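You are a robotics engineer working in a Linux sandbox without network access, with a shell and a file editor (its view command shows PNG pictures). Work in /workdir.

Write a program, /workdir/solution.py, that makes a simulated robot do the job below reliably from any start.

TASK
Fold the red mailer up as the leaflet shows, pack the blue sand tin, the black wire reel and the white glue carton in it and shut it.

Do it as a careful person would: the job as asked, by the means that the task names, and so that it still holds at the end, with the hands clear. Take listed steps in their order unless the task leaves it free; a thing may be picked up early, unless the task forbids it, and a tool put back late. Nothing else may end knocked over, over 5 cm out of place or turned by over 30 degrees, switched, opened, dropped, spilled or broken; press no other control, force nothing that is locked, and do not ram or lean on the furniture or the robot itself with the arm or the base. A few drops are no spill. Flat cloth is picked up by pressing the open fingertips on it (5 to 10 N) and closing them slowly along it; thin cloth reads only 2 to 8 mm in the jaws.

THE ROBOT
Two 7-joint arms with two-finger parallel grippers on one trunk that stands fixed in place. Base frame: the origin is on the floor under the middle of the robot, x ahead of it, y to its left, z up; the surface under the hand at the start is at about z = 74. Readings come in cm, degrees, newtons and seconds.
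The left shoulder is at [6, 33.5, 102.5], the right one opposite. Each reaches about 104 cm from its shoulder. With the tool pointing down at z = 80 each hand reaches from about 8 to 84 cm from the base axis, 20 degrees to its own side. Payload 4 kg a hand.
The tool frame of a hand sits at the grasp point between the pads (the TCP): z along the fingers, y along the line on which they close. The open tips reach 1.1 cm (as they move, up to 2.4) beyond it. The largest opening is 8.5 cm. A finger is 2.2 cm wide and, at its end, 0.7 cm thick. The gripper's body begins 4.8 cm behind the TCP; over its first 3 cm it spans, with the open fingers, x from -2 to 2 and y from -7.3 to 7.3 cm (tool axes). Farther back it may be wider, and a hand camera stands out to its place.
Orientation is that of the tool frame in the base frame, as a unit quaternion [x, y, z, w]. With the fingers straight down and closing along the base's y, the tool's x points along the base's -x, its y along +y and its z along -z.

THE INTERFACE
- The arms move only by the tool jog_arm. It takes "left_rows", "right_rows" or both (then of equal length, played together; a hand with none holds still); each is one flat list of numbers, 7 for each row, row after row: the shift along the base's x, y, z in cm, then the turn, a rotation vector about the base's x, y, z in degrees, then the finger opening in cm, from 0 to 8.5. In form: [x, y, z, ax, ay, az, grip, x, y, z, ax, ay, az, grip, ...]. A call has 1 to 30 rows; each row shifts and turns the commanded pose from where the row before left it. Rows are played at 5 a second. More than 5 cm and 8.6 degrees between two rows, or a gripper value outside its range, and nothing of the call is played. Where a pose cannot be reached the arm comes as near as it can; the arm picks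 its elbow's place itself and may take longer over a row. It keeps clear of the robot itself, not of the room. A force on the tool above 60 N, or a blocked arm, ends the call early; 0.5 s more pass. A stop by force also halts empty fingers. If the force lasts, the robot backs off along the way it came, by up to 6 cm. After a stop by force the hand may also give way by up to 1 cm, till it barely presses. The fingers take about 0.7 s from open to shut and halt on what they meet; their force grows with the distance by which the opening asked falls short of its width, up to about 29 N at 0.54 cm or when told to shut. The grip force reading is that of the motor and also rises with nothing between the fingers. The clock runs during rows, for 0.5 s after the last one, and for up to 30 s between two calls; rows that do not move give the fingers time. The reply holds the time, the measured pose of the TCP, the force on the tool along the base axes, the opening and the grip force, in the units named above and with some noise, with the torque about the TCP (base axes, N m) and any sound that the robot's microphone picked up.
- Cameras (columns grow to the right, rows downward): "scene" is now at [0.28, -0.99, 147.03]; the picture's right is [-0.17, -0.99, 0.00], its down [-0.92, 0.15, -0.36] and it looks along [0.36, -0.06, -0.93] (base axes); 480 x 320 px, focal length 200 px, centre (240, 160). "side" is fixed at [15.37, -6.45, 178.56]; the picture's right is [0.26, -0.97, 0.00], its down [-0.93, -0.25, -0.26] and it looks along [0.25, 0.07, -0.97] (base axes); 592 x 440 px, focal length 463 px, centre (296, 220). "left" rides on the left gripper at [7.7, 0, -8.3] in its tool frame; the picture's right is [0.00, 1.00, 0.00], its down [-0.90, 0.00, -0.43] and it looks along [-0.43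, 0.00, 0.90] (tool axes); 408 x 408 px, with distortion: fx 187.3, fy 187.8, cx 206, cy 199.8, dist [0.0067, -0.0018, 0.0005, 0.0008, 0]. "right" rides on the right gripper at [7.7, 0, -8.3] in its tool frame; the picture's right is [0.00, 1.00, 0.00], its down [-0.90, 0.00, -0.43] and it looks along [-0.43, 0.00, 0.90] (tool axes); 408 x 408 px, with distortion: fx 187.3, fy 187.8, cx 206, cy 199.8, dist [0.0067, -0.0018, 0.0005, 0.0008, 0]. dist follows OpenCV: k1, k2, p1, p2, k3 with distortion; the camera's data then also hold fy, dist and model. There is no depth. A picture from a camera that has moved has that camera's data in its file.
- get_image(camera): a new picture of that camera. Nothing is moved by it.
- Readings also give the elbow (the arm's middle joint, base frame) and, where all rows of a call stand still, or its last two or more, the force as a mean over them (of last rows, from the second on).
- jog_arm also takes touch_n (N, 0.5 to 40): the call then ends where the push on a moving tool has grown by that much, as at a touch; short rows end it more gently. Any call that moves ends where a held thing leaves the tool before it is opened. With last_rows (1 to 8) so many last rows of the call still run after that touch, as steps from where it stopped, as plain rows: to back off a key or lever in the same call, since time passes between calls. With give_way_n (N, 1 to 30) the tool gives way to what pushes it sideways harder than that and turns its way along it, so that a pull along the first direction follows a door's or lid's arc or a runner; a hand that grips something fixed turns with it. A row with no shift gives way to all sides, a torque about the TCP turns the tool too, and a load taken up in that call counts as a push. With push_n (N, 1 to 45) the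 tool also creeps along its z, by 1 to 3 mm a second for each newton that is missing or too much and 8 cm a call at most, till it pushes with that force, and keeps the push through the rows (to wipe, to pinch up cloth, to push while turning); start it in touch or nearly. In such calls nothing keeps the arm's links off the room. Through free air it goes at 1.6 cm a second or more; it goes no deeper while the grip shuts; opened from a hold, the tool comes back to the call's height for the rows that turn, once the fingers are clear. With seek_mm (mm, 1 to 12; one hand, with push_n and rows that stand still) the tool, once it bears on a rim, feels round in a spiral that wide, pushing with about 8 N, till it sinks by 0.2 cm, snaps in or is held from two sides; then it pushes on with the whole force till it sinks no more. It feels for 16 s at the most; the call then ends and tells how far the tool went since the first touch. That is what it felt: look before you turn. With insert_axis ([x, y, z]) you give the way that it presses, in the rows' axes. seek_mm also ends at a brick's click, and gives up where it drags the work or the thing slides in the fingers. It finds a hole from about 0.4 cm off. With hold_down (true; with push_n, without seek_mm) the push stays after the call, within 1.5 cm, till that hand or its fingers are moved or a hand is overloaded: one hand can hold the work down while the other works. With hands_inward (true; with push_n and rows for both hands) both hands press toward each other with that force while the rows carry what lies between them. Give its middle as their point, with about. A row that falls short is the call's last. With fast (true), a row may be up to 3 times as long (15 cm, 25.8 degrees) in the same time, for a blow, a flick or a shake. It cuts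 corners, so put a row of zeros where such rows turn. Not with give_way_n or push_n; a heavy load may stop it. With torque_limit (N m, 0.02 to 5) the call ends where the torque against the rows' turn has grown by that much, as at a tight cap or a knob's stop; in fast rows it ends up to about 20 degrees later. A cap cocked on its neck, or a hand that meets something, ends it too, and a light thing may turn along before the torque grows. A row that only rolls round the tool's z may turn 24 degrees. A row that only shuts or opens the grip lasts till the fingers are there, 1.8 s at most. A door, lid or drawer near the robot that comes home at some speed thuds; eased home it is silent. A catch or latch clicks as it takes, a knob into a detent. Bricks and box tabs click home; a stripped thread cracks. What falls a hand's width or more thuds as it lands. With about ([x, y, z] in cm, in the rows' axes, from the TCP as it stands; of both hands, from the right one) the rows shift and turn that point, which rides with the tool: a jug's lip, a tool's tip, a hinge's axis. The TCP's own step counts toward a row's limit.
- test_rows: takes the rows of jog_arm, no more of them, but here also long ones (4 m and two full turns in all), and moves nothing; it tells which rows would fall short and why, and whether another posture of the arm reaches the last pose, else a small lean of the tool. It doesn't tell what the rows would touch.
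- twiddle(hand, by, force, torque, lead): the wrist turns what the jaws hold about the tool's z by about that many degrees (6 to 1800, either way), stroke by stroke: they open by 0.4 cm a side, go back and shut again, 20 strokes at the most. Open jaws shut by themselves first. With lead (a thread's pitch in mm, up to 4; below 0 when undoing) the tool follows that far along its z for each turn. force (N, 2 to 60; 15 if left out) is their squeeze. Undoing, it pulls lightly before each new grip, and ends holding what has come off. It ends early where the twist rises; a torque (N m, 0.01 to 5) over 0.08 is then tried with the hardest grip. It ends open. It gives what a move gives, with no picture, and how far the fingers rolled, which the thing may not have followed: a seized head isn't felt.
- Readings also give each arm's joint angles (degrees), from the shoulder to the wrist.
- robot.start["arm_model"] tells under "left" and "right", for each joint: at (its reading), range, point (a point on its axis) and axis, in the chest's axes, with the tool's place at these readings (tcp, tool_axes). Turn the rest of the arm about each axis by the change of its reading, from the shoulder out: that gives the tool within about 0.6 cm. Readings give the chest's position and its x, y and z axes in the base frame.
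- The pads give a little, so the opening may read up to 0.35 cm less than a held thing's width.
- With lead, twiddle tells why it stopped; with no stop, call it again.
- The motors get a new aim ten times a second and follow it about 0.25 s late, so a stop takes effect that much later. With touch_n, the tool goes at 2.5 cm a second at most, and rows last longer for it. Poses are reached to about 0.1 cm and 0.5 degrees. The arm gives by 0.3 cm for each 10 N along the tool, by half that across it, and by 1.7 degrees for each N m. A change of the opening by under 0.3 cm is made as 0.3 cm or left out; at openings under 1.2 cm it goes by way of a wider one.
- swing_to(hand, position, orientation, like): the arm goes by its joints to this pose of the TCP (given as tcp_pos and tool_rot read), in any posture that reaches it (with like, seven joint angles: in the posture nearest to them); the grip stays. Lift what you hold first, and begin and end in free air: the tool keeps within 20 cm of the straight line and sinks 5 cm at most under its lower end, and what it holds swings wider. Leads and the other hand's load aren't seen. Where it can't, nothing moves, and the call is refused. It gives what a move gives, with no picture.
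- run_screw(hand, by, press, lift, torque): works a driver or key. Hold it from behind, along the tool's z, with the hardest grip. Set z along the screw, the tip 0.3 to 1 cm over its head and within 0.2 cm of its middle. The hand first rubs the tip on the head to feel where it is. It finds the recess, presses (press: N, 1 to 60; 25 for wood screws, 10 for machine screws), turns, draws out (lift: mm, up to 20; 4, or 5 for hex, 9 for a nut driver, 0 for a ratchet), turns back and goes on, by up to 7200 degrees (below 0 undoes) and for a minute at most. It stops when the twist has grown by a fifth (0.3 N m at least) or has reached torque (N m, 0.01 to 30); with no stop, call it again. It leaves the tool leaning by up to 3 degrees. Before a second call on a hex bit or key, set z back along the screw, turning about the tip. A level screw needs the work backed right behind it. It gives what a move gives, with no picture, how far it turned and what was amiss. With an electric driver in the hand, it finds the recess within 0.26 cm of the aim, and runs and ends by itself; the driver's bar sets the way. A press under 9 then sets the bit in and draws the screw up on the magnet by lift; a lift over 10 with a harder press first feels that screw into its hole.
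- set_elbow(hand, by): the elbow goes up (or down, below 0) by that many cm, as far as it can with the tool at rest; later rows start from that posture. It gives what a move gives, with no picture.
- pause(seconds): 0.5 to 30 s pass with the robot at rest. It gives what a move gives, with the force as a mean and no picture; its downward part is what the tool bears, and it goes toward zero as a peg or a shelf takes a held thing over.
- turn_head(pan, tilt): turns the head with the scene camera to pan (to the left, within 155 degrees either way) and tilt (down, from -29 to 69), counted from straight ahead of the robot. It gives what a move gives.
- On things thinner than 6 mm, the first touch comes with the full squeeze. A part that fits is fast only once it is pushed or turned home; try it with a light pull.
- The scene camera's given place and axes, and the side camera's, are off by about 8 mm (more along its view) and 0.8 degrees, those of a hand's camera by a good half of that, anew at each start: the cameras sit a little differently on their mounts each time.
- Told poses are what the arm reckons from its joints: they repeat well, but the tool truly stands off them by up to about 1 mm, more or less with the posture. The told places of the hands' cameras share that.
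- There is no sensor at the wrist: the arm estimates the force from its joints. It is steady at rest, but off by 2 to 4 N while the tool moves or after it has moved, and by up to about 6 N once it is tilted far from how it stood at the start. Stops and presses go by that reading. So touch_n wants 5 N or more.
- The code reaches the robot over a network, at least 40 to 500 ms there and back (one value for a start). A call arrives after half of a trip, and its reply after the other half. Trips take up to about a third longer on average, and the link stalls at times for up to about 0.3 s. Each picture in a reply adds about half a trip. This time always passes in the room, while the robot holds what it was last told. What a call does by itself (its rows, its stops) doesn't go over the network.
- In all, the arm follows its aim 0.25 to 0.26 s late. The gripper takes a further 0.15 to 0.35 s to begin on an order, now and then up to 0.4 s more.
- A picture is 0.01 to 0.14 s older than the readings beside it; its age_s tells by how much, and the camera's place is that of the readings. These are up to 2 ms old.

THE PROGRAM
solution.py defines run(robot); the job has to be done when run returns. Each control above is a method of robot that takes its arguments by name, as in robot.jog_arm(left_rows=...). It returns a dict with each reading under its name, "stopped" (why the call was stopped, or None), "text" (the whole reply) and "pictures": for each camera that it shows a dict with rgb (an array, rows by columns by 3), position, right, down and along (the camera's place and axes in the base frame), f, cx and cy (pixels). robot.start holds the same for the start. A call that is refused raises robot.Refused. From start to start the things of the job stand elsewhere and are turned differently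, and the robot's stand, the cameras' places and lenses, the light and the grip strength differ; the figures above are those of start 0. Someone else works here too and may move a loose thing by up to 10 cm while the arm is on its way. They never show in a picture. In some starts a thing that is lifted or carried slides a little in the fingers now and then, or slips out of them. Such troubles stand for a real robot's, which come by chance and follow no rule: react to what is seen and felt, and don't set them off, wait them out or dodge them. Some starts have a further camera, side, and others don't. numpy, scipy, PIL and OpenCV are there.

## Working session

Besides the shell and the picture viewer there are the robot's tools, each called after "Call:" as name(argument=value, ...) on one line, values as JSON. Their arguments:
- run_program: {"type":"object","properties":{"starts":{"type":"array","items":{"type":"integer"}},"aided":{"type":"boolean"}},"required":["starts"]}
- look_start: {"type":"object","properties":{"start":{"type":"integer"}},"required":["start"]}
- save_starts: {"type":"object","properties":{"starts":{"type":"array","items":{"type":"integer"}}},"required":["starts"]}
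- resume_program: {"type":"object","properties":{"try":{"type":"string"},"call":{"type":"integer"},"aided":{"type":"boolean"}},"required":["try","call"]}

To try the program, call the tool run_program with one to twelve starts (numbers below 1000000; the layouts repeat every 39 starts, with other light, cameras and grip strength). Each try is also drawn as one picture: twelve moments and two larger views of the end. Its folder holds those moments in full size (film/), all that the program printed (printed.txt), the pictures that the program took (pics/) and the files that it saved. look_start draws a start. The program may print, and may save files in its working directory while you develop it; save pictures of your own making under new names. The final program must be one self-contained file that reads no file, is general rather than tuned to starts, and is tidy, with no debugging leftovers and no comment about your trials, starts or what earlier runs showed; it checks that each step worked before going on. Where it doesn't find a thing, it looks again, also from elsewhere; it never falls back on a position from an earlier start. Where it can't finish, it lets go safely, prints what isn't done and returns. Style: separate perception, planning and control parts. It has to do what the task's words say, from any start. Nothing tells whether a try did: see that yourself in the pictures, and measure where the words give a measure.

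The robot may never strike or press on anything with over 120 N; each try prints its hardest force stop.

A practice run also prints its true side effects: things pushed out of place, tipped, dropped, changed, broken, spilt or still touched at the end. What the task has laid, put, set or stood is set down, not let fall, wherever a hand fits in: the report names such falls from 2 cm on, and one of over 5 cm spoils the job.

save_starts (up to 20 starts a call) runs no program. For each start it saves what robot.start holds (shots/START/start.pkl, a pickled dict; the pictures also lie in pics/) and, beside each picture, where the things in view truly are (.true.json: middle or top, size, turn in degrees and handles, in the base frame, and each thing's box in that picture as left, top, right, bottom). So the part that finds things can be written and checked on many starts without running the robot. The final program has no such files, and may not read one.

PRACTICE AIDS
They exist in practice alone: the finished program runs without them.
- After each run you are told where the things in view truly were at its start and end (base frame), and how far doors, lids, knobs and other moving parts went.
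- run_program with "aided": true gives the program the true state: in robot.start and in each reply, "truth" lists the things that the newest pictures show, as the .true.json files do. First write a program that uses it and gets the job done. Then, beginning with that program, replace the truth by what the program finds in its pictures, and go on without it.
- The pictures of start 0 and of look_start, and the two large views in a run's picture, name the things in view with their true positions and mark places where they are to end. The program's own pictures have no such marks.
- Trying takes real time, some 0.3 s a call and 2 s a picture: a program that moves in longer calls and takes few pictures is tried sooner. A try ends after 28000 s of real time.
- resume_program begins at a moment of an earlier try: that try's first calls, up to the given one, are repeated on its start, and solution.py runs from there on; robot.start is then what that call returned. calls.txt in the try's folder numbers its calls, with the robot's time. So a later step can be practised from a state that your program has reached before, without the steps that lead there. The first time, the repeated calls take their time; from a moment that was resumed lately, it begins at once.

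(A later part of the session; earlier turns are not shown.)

```bash
cd /workdir && cat dev.py && cat p2.py && cat t2.py && cat t3.py
```

```text
import numpy as np, json
from scipy.spatial.transform import Rotation as Rot
TABLE=74.0
SIDE={'left':1,'right':-1}
OTHER={'left':'right','right':'left'}
def cs(a): a=np.radians(a); return np.cos(a),np.sin(a)
def ori(turn=0,lx=0,ly=0):
    """Fingers down, camera toward +x turned by turn; the wrist leans lx toward +x and ly toward +y."""
    return Rot.from_euler('yx',[lx,-ly],degrees=True)*Rot.from_euler('xz',[180,turn],degrees=True)
def reach(g): return 2.4-5.72+np.sqrt(5.75**2-(max(g,0)/2-0.57)**2)
def fm(v,n): return '('+','.join(f'{x+0.0:.{n}f}' for x in np.round(v,n)+0.0)+')'
class ArmModel:
    """Kinematics of one arm, from the joint axes that the robot tells."""
    def __init__(s,start,hand):
        m=start['arm_model'][hand]; C=np.array(start['chest axes'],float).T; c=np.array(start['chest position'],float)
        s.q0=np.array(m['at'],float); s.lim=np.array(m['range'],float)
        s.pt=np.array(m['point'])@C.T+c; s.ax=np.array(m['axis'])@C.T; s.ax/=np.linalg.norm(s.ax,axis=1)[:,None]
        s.tcp=C@np.array(m['tcp'])+c; s.R=Rot.from_matrix(C@np.array(m['tool_axes'],float).T).as_matrix()
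        s.K=np.array([[[0,-z,y],[z,0,-x],[-y,x,0]] for x,y,z in s.ax]); s.K2=s.K@s.K
    def fk(s,q):
        a=np.radians(q-s.q0); E=np.eye(3)+np.sin(a)[:,None,None]*s.K+(1-np.cos(a))[:,None,None]*s.K2
        R=np.eye(3); t=np.zeros(3); P=np.empty((7,3)); A=np.empty((7,3))
        for i in range(7):
            P[i]=R@s.pt[i]+t; A[i]=R@s.ax[i]; R=R@E[i]; t=P[i]-R@s.pt[i]
        return R@s.tcp+t,R@s.R,P,A
    def solve(s,q,p,R,elbow=None,n=60):
        q=np.array(q,float); Rm=R.as_matrix()
        for _ in range(n):
            t,M,P,A=s.fk(q); e=np.r_[(p-t)/30,Rot.from_matrix(Rm@M.T).as_rotvec()]
            J=np.r_[np.cross(A,t-P).T/30,A.T]; Ji=J.T@np.linalg.inv(J@J.T+1e-4*np.eye(6)); dq=Ji@e
            if elbow is not None:
                Je=np.cross(A,P[3]-P).T; Je[:,3:]=0; dq+=(np.eye(7)-Ji@J)@(Je.T@elbow)*0.01
            q+=np.degrees(dq*min(1,0.3/max(abs(dq).max(),1e-9)))
            if abs(dq).max()<1e-4: break
        t,M,P,A=s.fk(q)
        return (q+180)%360-180,np.linalg.norm(p-t)+30*Rot.from_matrix(Rm@M.T).magnitude(),P[3]
HOME=[40,25,0,90,0,65,0]
class Dev:
    def __init__(s,robot):
        s.robot=robot; s.r=robot.start; s.cmd={}; s.g={}; s.T={}; s.last={}; s.local=type(robot).__name__=='Sim'
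        for h in SIDE:
            s.sync(h); s.g[h]=float(np.clip(s.r[h+'_gripper_width'],0,8.5))
            if s.g[h]<0.6: s.g[h]=0.0
        s.upd(); st=robot.start
        if 'arm_model' not in st:
            import pickle; st=pickle.load(open(f'/workdir/shots/{START%39}/start.pkl','rb')); print('no arm model')
        s.arm={h:ArmModel(st,h) for h in s.g}
    def upd(s,r=None):
        s.seen=set()
        for t in (r or s.r).get('truth',[]): n=t['name'].replace('red mailer ',''); s.T[n]=t; s.seen.add(n)
    def frame(s):
        m=s.T['red mailer']; s.o=np.array([m['centre'][0],m['centre'][1],TABLE]); s.psi=m['yaw']+90; s.F=Rot.from_euler('z',s.psi,degrees=True)
    def sync(s,h): s.cmd[h]=(np.array(s.r[h+'_tcp_pos'],float),Rot.from_quat(s.r[h+'_tool_rot']))
    def W(s,tip,R,g=0.0):
        Rw=s.F*R; return (s.o+s.F.apply(np.array(tip,float))-Rw.apply([0,0,reach(g)]),Rw,g)
    def tip(s,h):
        p=np.array(s.r[h+'_tcp_pos'])+Rot.from_quat(s.r[h+'_tool_rot']).apply([0,0,reach(s.r[h+'_gripper_width'])]); return s.F.inv().apply(p-s.o)
    def force(s,h): return s.F.inv().apply(s.r[h+'_contact_force'])
    def lean(s,h):
        z=-(s.F.inv()*Rot.from_quat(s.r[h+'_tool_rot'])).apply([0,0,1]); return np.degrees([np.arcsin(z[0]),np.arctan2(z[1],z[2])])
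    def move(s,left=None,right=None,step=4.0,deg=8.0,hold=0,**kw):
        K={h:(k if isinstance(k,list) else [k]) for h,k in (('left',left),('right',right)) if k is not None}
        n=max(len(k) for k in K.values()); rows={h:[] for h in K}; cur={h:s.cmd[h] for h in K}
        for i in range(n):
            D={}
            for h,k in K.items():
                p,R,g=k[min(i,len(k)-1)]; D[h]=(p-cur[h][0],(R*cur[h][1].inv()).as_rotvec(degrees=True),g); cur[h]=(p,R)
            m=max(int(np.ceil(max(np.linalg.norm(d)/step,np.linalg.norm(w)/deg,1e-6))) for d,w,g in D.values())
            for h,(d,w,g) in D.items(): rows[h]+=[[*(d/m),*(w/m),g]]*m
        for h in K: rows[h]+=[[0,0,0,0,0,0,rows[h][-1][6]]]*hold
        N=len(next(iter(rows.values())))
        a=0; lifted=False
        while a<N:
            n,bad=min((s.ahead(h,rows[h][a:a+30]),h) for h in K); n0=min(30,N-a)
            if n<n0 and not lifted:
                lifted=True; n=max(0,n-1)
                if n==0: s.elbow(bad); continue
                todo=bad
            else: todo=None; n=max(n,min(n0,3)) if lifted else n0; lifted=False
            s.r=s.robot.jog_arm(**{h+'_rows':[float(x) for r in rows[h][a:a+n] for x in r] for h in K},**kw); s.upd(); a+=n
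            for h in K: s.g[h]=rows[h][a-1][6]
            if s.r['stopped'] and 'held thing left' in s.r['stopped']:
                print('  (held thing left)'); a=a-n+int(s.r['stopped'].split('row')[1].split()[0])-1
                for h in SIDE:
                    old=s.cmd[h]; s.sync(h); p,R=old
                    if h in K:
                        for r in rows[h][:a]: p=p+r[:3]; R=Rot.from_rotvec(r[3:6],degrees=True)*R
                        r=rows[h][a]; rows[h][a]=[*(r[:3]+p-s.cmd[h][0]),*(Rot.from_rotvec(r[3:6],degrees=True)*R*s.cmd[h][1].inv()).as_rotvec(degrees=True),r[6]]
                        for j in range(a): rows[h][j]=[0]*6+[rows[h][j][6]]
                continue
            if s.r['stopped'] or 'out of reach' in s.r['text']:
                print('STOP',(s.r['stopped'] or str(s.extra()))[:40 if 'as much as was asked' in (s.r['stopped'] or '') else 200])
                for h in SIDE: s.sync(h)
                return s.r['stopped'] or 'reach'
            if s.extra(): print('  >>',*s.extra())
            if todo: s.elbow(todo)
        for h in K: s.cmd[h]=cur[h]
    def ahead(s,h,rows):
        A=s.arm[h]; q=np.array(s.r[h+'_joint angles'],float); p,M,P,_=A.fk(q); R=Rot.from_matrix(M)
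        def room(q,el): return min((q-A.lim[:,0])[[0,2,4,5,6]].min()-10,(A.lim[:,1]-q)[[0,2,4,5,6]].min()-10,(el[1]+39)*2,(el[2]-112)*2)
        last=room(q,P[3])
        for i,r in enumerate(rows):
            p=p+r[:3]; R=Rot.from_rotvec(r[3:6],degrees=True)*R; q,e,el=A.solve(q,p,R,n=4); now=room(q,el)
            if now<0 and now<last-0.3: return i
            last=now
        return len(rows)
    def extra(s):
        return [l for l in s.r['text'].split('\n') if not l.startswith(('t:','left_','right_','chest','head','left joints allow','right joints allow','truth','True'))and len(l)<400]
    def pic(s,c='side',always=False):
        if s.local and not always: return
        r=s.robot.get_image(camera=c); s.upd(r); return r['pictures'][c]
    def pause(s,t): s.r=s.robot.pause(seconds=t); s.upd()
    def log(s,tag='',hands='lr'):
        ab=lambda n:''.join(w[0] for w in n.split()) if n!='lid' else n
        m=s.T['red mailer']
        A=' '.join(f"{ab(n)}={t['now']:.0f}" for n,t in sorted(s.T.items()) if 'now' in t and n in s.seen and abs(t['now']-s.last.get(n,0))>1.6); s.last.update({n:t['now'] for n,t in s.T.items() if 'now' in t and n in s.seen and abs(t['now']-s.last.get(n,0))>1.6})
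        H=' '.join(f"{h[0].upper()}{fm(s.tip(h),1)}F{fm(s.force(h),0)}" for h in SIDE if h[0] in hands)
        b=np.r_[s.F.inv().apply(np.array(m['centre'])-s.o)[:2],(m['yaw']+270-s.psi)%360-180,m.get('tilt',0)]
        print(f"{tag} t={s.r['t']:.0f} {H} {'box'+fm(b,1) if abs(b).max()>0.15 else ''} {A}")
    def elbow(s,h):
        s.r=s.robot.set_elbow(hand=h,by=20.); s.upd(); print('elbow',h,fm(s.r[h+'_elbow'],0),fm(s.r[h+'_joint angles'],0),round(s.r['t']),*s.extra())
    def swing(s,h,pose):
        p,R,g=pose; q,e,el=s.arm[h].solve(HOME,p,R,np.array([0,0.3*SIDE[h],1.]),200)
        s.r=s.robot.swing_to(hand=h,position=[float(x) for x in p],orientation=[float(x) for x in R.as_quat()],like=[float(x) for x in q]); s.upd(); s.sync(h)
        print('swing',h,fm(q,0),round(e,2),fm(el,0),'->',fm(s.r[h+'_joint angles'],0),round(s.r['t']),s.r['stopped'] or '',*s.extra())
def corner(R,n,g=0):
    """Offset from the middle of the tips to the tip corner that leads along n."""
    x,y,z=R.as_matrix().T; return 1.1*np.clip(x@n*6,-1,1)*x+(0.6+g/2)*np.clip(y@n*6,-1,1)*y
class Side:
    """Mirror helper: by and turns are given for the box's left side."""
    def __init__(m,d,s):
        m.d=d; m.s=s; k=s*(1 if cs(d.psi)[0]>0 else -1); m.a,m.b=('left','right')[::k]
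    def P(m,tip,turn=0,lx=0,ly=0,g=0,n=None,sign=1):
        s=m.s*sign; R=ori(turn,lx,ly); t=np.array(tip,float)
        if n is not None: t=t-corner(R,np.array(n,float),g)
        return m.d.W(t*[1,s,1],ori(turn*s,lx,ly*s),g)
    def Q(m,*a,**k): return m.P(*a,sign=-1,**k)
    def go(m,a=None,b=None,**k): return m.d.move(**{m.a:a,m.b:b},**k)
DOWN=(0,0,-1)
def front(d,s,pres=(2.0,)):
    m=Side(d,s); P,Q=m.P,m.Q; Y=-2.5
    H=lambda x,z:Q([x,-Y,z],0,10,40,n=DOWN)
    def A(a,pre,lean,hc=0.14):
        c,n=cs(a); u,v=cs(lean); return P([-5.65-(5.77-pre)*c-1.1*u+hc*v,Y,0.14+(5.77-pre*(a>20))*n-1.1*v-hc*u],0,-lean)
    m.go(P([-13.6,Y,10]),H(2,10))
    for pre in pres:
        m.go(P([-13.6,Y,0.8]),H(2,0.8)); m.go(P([-13.6,Y,-0.1]),H(1.4,-1.8),step=0.6); d.log('touch')
        m.go([A(0,0.0,0,0.18),A(0,pre,pre*1.5)],[H(1.4,-1.8),H(1.4-pre*0.3,-1.8)],step=0.4); d.log(f'in {pre} {fm(d.lean(m.a),1)}')
        m.go([A(a,pre,l) for a,l in ((2,7),(4,12),(6,16),(9,18),(13,18),(18,18))]+[A(a,min(pre,p),l) for a,p,l in ((25,1.5,14),(32,1.2,10),(40,1.0,5),(50,0.9,0),(56,0.8,0))]); d.log('lift')
        up=d.T['front wall']['now']>30
        m.go([P([-13,Y,4.5]),P([-13.6,5 if up else Y,0.8])],H(1.4,-1.8 if up else 0.8)); d.log('rel',''); d.frame()
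        if up: break
    else: raise SystemExit
    def F(a,r=4.7,push=0.2):
        c,n=cs(a); v=np.array([n,0,c]); return P(np.array([-5.65-r*c,5,0.14+r*n])+(push-0.14)*v,n=v)
    B=lambda a,pre,h:P([-5.65-(5.77-pre)*cs(a)[0]-1.1,5,-h+5.8*cs(a)[1]])
    m.go([P([-13.4,5,0.2]),B(12,0.7,1.05)]+[B(a,0.8,1.3) for a in range(22,93,10)]+[F(a) for a in range(100,165,10)]+[F(165,push=1.2)]); d.pause(6); d.log('press')
    m.go([F(a) for a in range(160,89,-10)]+[P([-9.5,5,4.7]),P([-9.5,5,12])]); m.go(None,Q([2,4,12],0,10,40)); d.log('front','')
def grip_front(d,s,turn=-90,y=3,ly=0):
    m=Side(d,s); d.frame(); G=lambda z,g,x=-5.65:m.P([x,y,z],turn,0,ly,g=g)
    m.go([G(12,5),G(3.5,5)]); m.go(G(2.2,0),hold=4); d.log('grip'); return G
def carry(d,s,*goals,by=3):
    m=Side(d,s); K=[]
    for x,y,psi in goals:
        o0,p0=d.o.copy(),d.psi; n=max(4,int(abs(psi-p0)/8))
        for f in np.arange(1,n+1)/n:
            d.o=o0+f*(np.array([x,y,TABLE])-o0); d.psi=p0+f*(psi-p0); d.F=Rot.from_euler('z',d.psi,degrees=True); K.append(m.P([-5.65,by,2.3],-90))
    m.go(K,step=2,deg=5); d.log('carried'); return m
def break_back(d,s):
    m=Side(d,s); P,Q=m.P,m.Q; H=lambda z:Q([9.8,5,z],0,0,35,n=DOWN)
    m.go(None,[H(12),H(0.8),H(-0.9)]); d.log('hold')
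    U=lambda a:P(np.array([5.65-11.3*cs(a)[0],3,0.14+11.3*cs(a)[1]])+2.06*np.array([cs(a*0.25)[1],0,cs(a*0.25)[0]]),-90,lx=a*0.25)
    m.go([U(a) for a in range(10,71,10)]); d.pause(3); d.log('up')
    m.go(None,[H(1),Q([9.8,18,8],0,0,35),Q([8,24,14],0,0,35)]); m.go([U(a) for a in range(60,-1,-10)]); d.log('down')
    m.go(P([-5.65,3,3.5],-90,g=4),hold=2); m.go(P([-5.65,5,13],-90,g=4)); d.log('free')
def back(d,s):
    m=Side(d,s); P,Q=m.P,m.Q; d.frame()
    H=lambda z:Q([-2,7.5,z],90,-5,33,n=DOWN)
    def S(a,r=12.4,y=10.8,ly=55,push=0,turn=-80):
        c,n=cs(a); v=np.array([-n,0,c]); return P(np.array([5.65+r*c,y,0.14+r*n])+(push-0.14)*v,turn,-8*(ly>25),ly,n=v)
    m.go([P([0,22,14],-90,-8,30),P([17,20,8],-90,-8,55),P([17.5,17,1.8],-90,-8,55)],[Q([-2,18,14],90,0,30),H(10),H(0.8),H(-1.3)]); d.log('ready')
    m.go([P([17.5,10.8,1.8],-90,-8,55)]+[S(a) for a in range(20,109,8)]); d.pause(3); d.log('115')
    m.go([S(a) for a in range(100,49,-10)]); d.log('rel')
    H2=lambda z:Q([-1,14.3,z],0,0,35,n=DOWN)
    m.go(None,[H(3),Q([-1,14.3,6],90,0,25),H2(6),H2(0.8),H2(-1.4)]); d.frame()
    up=[S(a,turn=np.interp(a,[70,120],[-80,0])) for a in range(60,126,10)]+[S(128,9,8,42,0,0),S(132,6.5,6,30,0,0)]+[S(a,4.7,4.5,15,0,0) for a in (135,145,155)]
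    m.go(up,step=2.5); d.log('slid',m.a[0])
    m.go(S(165,4.7,4.5,15,1.2,0),step=0.6); d.pause(6); d.log('press')
    m.go(up[:0:-1]+[P([11,20,14],-60,-8,45)],step=2.5)
    m.go([P([-2,24,16],-40,0,30),P([-2,28,16],0,0,15)],Q([-2,24,16],0,0,15)); d.log('back','')

def turn_round(d,s,x,y):
    m=Side(d,s); d.frame(); m.go(m.P([-7,10,15],-45),m.Q([-2,32,24],0,0,15)); grip_front(d,s,y=-3); x0=min(d.o[0]+6,max(x,d.o[0]))
    carry(d,s,(x0,y,0),(x0,y,180*s),(x,y,180*s),by=-3); m=Side(d,s); let_go(m,0); d.frame(); d.log('turned','')
PARK=dict(tip=[-2,22,15],turn=150,lx=0,ly=15)
LY=18
GZ=[2.3]
def HG(m,z=0,g=0,roll=0,ly=LY):
    return m.Q([-5.65,2+z*0.3*(g>0),GZ[0]+z],90,0,ly+roll,g)
def hold(m):
    m.d.frame(); m.go(m.P(**PARK),[HG(m,11,4.5),HG(m,1.2,4.5)]); m.go(None,HG(m),hold=4); m.d.frame(); m.d.log('hold',m.b[0])
def let_go(m,ly=LY):
    m.go(None,HG(m,1.2,3.5,ly=ly),hold=2); m.go(None,HG(m,11,3.5,ly=ly))
def ears(d,s):
    m=Side(d,s); P=m.P; d.frame()
    for f in (1,-1):
        o=(90,-20 if f>0 else 0,28)
        def E(e,r=4.3):
            c,n=cs(e); v=np.array([-f*c,-n,0]); R=ori(*o)
            return P(np.array([f*(5.65-r*n),9+r*c,1.5])-0.14*v-corner(R,v)*[1,1,0],*o)
        m.go([P([0,19,10],*o),P([f*11.5,17,8],*o),P([f*11.5,13.4,1.5],*o)],step=3)
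        m.go([E(e) for e in range(0,151,10)],step=1.5); d.pause(5); d.log('ear',m.a[0])
        m.go([E(e) for e in range(140,59,-10)]+[P([0,16,4],*o),P([0,19,10],*o)],step=2); d.log('  rel','')
def side(d,s,skip=False):
    m=Side(d,s); d.frame(); T=180
    P=lambda y,z,ly=0,g=0,X=-0.5:m.P([X,y,z],T,0,ly,g)
    def K(y,z,ly,g=0,X=-0.5):
        """The inner tip corner of the inner finger lies at (y, z)."""
        u,v=cs(ly); return P(y+(0.6+g/2)*u,z-(0.6+g/2)*v,ly,g,X)
    if not skip:
        m.go([P(24,10,30,0,-3.5),K(22.5,2.2,45,0,-3.5)],HG(m,2.5,roll=4),step=2); d.log('tilt')
        m.go(K(20.3,2.2,45,0,-3.5),step=1.5); m.go(None,HG(m),step=0.7); d.log('under')
        arc=lambda a,r:(9.33+r*cs(a)[0]+0.14*cs(a)[1],0.14+r*cs(a)[1]-0.14*cs(a)[0])
        m.go([K(*arc(a,np.interp(a,[65,87],[10.9,7.9])),45,0,np.interp(a,[40,80],[-3.5,-1.5])) for a in (17,25,33,41,49,57,65,72,78,83,87,90)],step=1.5); d.log('outer')
        def C(b,r,ly,X=-1.5,h1=91):
            p=np.array([9.33,0.14])+5.8*np.array(cs(h1))+0.67*np.array(cs(h1+min(b,92)))+r*np.array(cs(h1+b)); c,n=cs(h1+b)
            return K(p[0]+0.14*n,p[1]-0.14*c,ly,X=X)
        for b in (20,40,60):
            m.go([C(b-10,1.4,45),C(b,1.4,45)],step=0.3); d.log(f'H2 {b}',m.a[0])
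    def I(phi,g=None,r=3.4):
        """The inner finger bears on the inner wall, the outer one stands by the outer wall."""
        c,n=cs(phi); top=cs(min(phi,182)); p=np.array([9.33,5.94])+0.67*np.array(top)+r*np.array([c,n])+0.14*np.array([n,-c])
        ly=min(20,(270-phi)*0.35); u,v=cs(ly)
        if phi<180-ly: p=p+0.6*np.array([u,-v])
        if g is None: g=(9.5-p[0])/u
        return P(p[0]+g/2*u,p[1]-g/2*v,ly,g)
    if not skip: m.go([C(60,2.3,35),I(148,0)],step=0.5); m.go([I(148,g) for g in (0.6,1.2,1.8,2.4,3,3.6,4.2)],hold=2); d.log('flat',m.a[0])
    m.go([I(a,4.3) for a in (160,170,180)]+[I(a) for a in (190,200,210)],step=0.35,deg=3); d.log('over',m.a[0])
    m.go([I(a,r=np.interp(a,[210,250],[3.4,4.9])) for a in range(215,251,5)],step=0.25,deg=3); d.log('narrow',m.a[0])
    Z=1.15; p,R,g=P(8.6,Z,0,1.8); m.go((p,R,0),hold=4,step=0.3); d.log('pinch',m.a[0])
    G=lambda y,z,ly:P(y,z,ly,1.0)[:2]+(0,)
    m.go([G(8.8,Z+0.15,4),G(9,Z+0.15,0),G(9,Z,0)],step=0.3,deg=2,hold=2); d.log('wiggle',m.a[0])
    m.go(P(9,1.4,0,3.2),hold=3); d.log('open')
    m.go(P(9,8,0,3.2)); seat(d,s)
def seat(d,s):
    m=Side(d,s); d.frame(); P=lambda z,y=8.55:m.P([0,y,z],180,0,0)
    m.go([P(9),P(6.5)],step=1); m.go(P(5.1),step=0.3,hold=2); d.log('seat',m.a[0])
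    m.go([P(10),m.P(**PARK)]); d.log('side','')
def slide(d,s,x,y):
    m=Side(d,s); d.o=np.array([x,y,TABLE]); m.go(None,HG(m,0.05),step=2); d.log('slid','')
ITEMS=(('blue sand tin',5.0,(2.3,-3.9),8,12),('black wire reel',4.8,(2.3,2.7),-2,12),('white glue carton',6.6,(-2.7,0),0,-5))
def pack(d):
    d.frame(); d.pic('scene'); d.pic('side')
    for n,w,(bx,by),tilt,lean in ITEMS:
        t=d.T[n]; c=np.array([*t['centre'][:2],75.0]); tau=(t['yaw']+180)%180-90
        R=Rot.from_euler('z',tau,degrees=True)*ori(0,lean); grip=c+[0,0,1.1]-Rot.from_euler('z',tau,degrees=True).apply([0.75*np.tan(np.radians(lean)),0,0])
        K=lambda z,g:(grip+[0,0,z]-R.apply([0,0,reach(w)]),R,g)
        op=min(8.5,w+1.8); d.move(right=[K(12,op),K(3,op)]); d.move(right=K(0,op),step=1.5); d.move(right=K(0,w-0.5),hold=4)
        print(n,d.r['right_gripper_width'],d.r['right_gripper_force']); d.move(right=K(11,w-0.5),step=2.5); d.pause(1); print(' load',d.r['right_contact_force'])
        T=Rot.from_euler('x',-tilt,degrees=True); Rb=T*ori(180,-lean); base=np.array([bx,by,0.3+w/2*abs(np.sin(np.radians(tilt)))])+T.apply([0.75*np.tan(np.radians(lean)),0,1.1])
        B=lambda z,g:(d.o+d.F.apply(base+[0,0,z]-Rb.apply([0,0,reach(w)])),d.F*Rb,g)
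        pre=B(9,w-0.5); over=(pre[0]+d.F.apply([-3-bx,0,0]),)+pre[1:]; side_=(over[0]+d.F.apply([0,16,0]),)+pre[1:]
        d.move(right=[side_,over,pre,B(1,w-0.5)],step=3); d.move(right=B(0,w-0.5),step=0.5); d.move(right=B(0,w+0.6),hold=3); d.log('set','r')
        d.move(right=[B(9,w+0.6),over[:2]+(w+0.6,),side_[:2]+(w+0.6,)],step=3); t=d.T[n]; print('  in box',fm(d.F.inv().apply(np.array(t['centre'])-d.o),1),t.get('tilt'))
def tuck(d,s,top=112,cam=1):
    m=Side(d,s); d.frame()
    def G(t,y=6.0,g=0,r=3.2):
        T=Rot.from_euler('y',-t,degrees=True); p=np.array([5.65,y*s,16.91])+T.apply([0,0,r]); return d.W(p,T*ori(90*s*cam,0,82*s),g)
    m.go([m.P([3,22,20],120 if cam>0 else -150,0,45,5),G(0,14,5)]); m.go(G(0,6,5),step=2); m.go(G(0),hold=4); d.log('tuck grip',m.a[0])
    m.go([G(t) for t in np.linspace(0,top,15)[1:]],deg=6); d.log('tuck',m.a[0])
    m.go([G(t) for t in np.linspace(top,60,8)[1:]]); m.go(G(60,g=2.5),hold=3); m.go([G(60,16,2.5),m.P([7,20,13],90*cam,0,70)]); d.log('rel','')
def wing(d,s,top=158):
    m=Side(d,s); d.frame(); LEAN=70
    def V(w,g=None,r=3.6,out=0):
        c,n=cs(w); x=5.65-r*n+0.14*c+0.6*np.clip((100-w)/20,0,1); y=8.21+r*c+0.14*n+out
        if g is None: g=min(4.3,5.85-x)
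        return m.P([x+g/2,y+1.1*cs(LEAN)[0],10.3-1.1*cs(LEAN)[1]],90,0,LEAN,g)
    m.go([V(-25,4.3,out=8),V(-25,4.3)],step=3); m.go([V(w,4.3) for w in range(-10,101,10)],step=0.7); d.log('wing',m.a[0])
    m.go([V(w) for w in np.linspace(100,top,9)[1:]],step=0.3); d.pause(4); d.log('over',m.a[0])
    m.go([V(w) for w in np.linspace(top,100,7)[1:]]+[V(80,4.3),V(70,4.3,out=8)],step=0.7); m.go(m.P(**PARK)); d.log('rel','')
def quarter(d,x,y):
    m=Side(d,-1); d.frame(); G=lambda z,g:m.P([-5.65,0,z],-90,g=g)
    m.go([m.P([-8,12,18],-135,g=4.5),G(14,4.5),G(4.5,4.5)]); m.go(G(3.4,0),hold=4); d.log('grip'); K=[]; o0,p0=d.o.copy(),d.psi%360
    for f in np.arange(1,13)/12:
        d.o=o0+f*(np.array([x,y,TABLE])-o0); d.psi=p0+f*(270-p0); d.F=Rot.from_euler('z',d.psi,degrees=True); K.append(G(3.5,0))
    m.go(K,step=2,deg=5); m.go(G(4.5,3.5),hold=3); m.go([G(12,3.5),m.P([-8,0,26],-90,g=6)]); d.log('turned')
def close(d,ex=0,ez=0):
    d.frame(); P=Side(d,1).P; Y=0; go=d.move
    def V(phi,t,a,r,gap=0,up=0,out=0):
        e=np.array([-cs(phi)[0],cs(phi)[1]]); et=np.array([-cs(phi-t)[0],cs(phi-t)[1]]); H=np.array([5.65,5.95])+10.96*e
        p1=H-a*e+0.14*np.array([e[1],-e[0]]); p2=H+r*et+0.14*np.array([et[1],-et[0]]); v=p1-p2; u=v/np.linalg.norm(v); p2=p2-out*u; p1=p1+gap*u; v=p1-p2; c=(p1+p2)/2
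        return P([c[0]+ex,Y,c[1]+up+ez],90,-np.degrees(np.arctan2(v[1],v[0])),0,np.linalg.norm(v))
    B=lambda x,z,l=55:P([x+ex,Y,z],90,l,0,n=(-1,0,0))
    def along(*K,n=6,**k):
        for K0,K1 in zip(K,K[1:]):
            go([V(*(np.array(K0)+np.subtract(K1,K0)*f)) for f in np.arange(1,n+1)/n],step=0.8,deg=4,**k); d.log(f'V{K1[:2]}','l')
    go(None,[B(20,14,25),B(12,5),B(5.8,3.0)],step=3)
    go([V(90,55,0.3,3.9,1.0,9),V(90,55,0.3,3.9,1.0,1.5)],step=3)
    along((90,55,0.3,3.9,1.0,1.5),(87,65,0.8,3.9,1.0,0),(85,85,1.5,3.9,1.0,0),(85,104,2.5,3.9,0.3,0),(70,108,2.8,3.8,0,0),(50,116,3.2,3.6,0,0),(33,124,3.6,3.2,0,0),(22,120,3.6,2.7,0,0),(14,110,3.3,1.9,0,0))
    go([V(14,110,3.3,1.9,out=o) for o in np.arange(1,9)*0.4],hold=2); d.log('open','l')
    go([V(p,110-(14-p),3.3,1.9-(14-p)*0.05,out=3.2) for p in (11,8,5,2,0,-2,-4)],step=0.5); d.pause(4); d.log('press','l')
    go([V(-4,92,3.3,1.0,out=3.2,up=u) for u in (1,8)],[B(8,3.5),B(20,14,25)],step=2); d.log('shut',''); d.pause(6); d.log('later','')
def run(robot):
    d=Dev(robot); d.frame(); W=d.W
    s=1 if np.hypot(*(d.o[:2]+d.F.apply([-13,0,0])[:2]-[6,33.5]))>42 else -1
    m=Side(d,s)
    d.swing(m.a,m.P([-8,10,25])); d.swing(m.b,m.Q([3,18,25]))
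    front(d,s,(1.2,1.6,2.0,2.4,2.8)); grip_front(d,s); carry(d,s,(min(d.o[0],max(52,d.o[0]-3)),14,0)); break_back(d,s); back(d,1)
    turn_round(d,1,max(48,d.o[0]),15)
    m=Side(d,1); hold(m); ears(d,1); let_go(m)
    m=Side(d,-1); hold(m); ears(d,-1); m.go(m.P(**PARK)); d.pic(m.a); side(d,-1); d.pic(m.a); let_go(m)
    m=Side(d,1); hold(m); side(d,1); let_go(m); m.go(None,m.Q(**PARK)); d.pic('left'); d.pic('right')
START=38
def run(robot):
    d=Dev(robot); d.pic('side'); d.frame(); d.log('start')
    d.pic("scene"); d.pic("right"); print(list(d.T))
    pack(d); GZ[0]=3.6
    m=Side(d,-1); hold(m); tuck(d,-1); wing(d,-1); let_go(m)
    m=Side(d,1); hold(m); m.go(m.P([7,22,13],120,0,50)); wing(d,1); let_go(m); m.go(m.P([0,30,16],180,0,15),m.Q([-8,18,18],180,0,5))
    quarter(d,52,14); d.pic('side'); close(d); d.pic('left'); d.pic('side'); d.pic('right')
```

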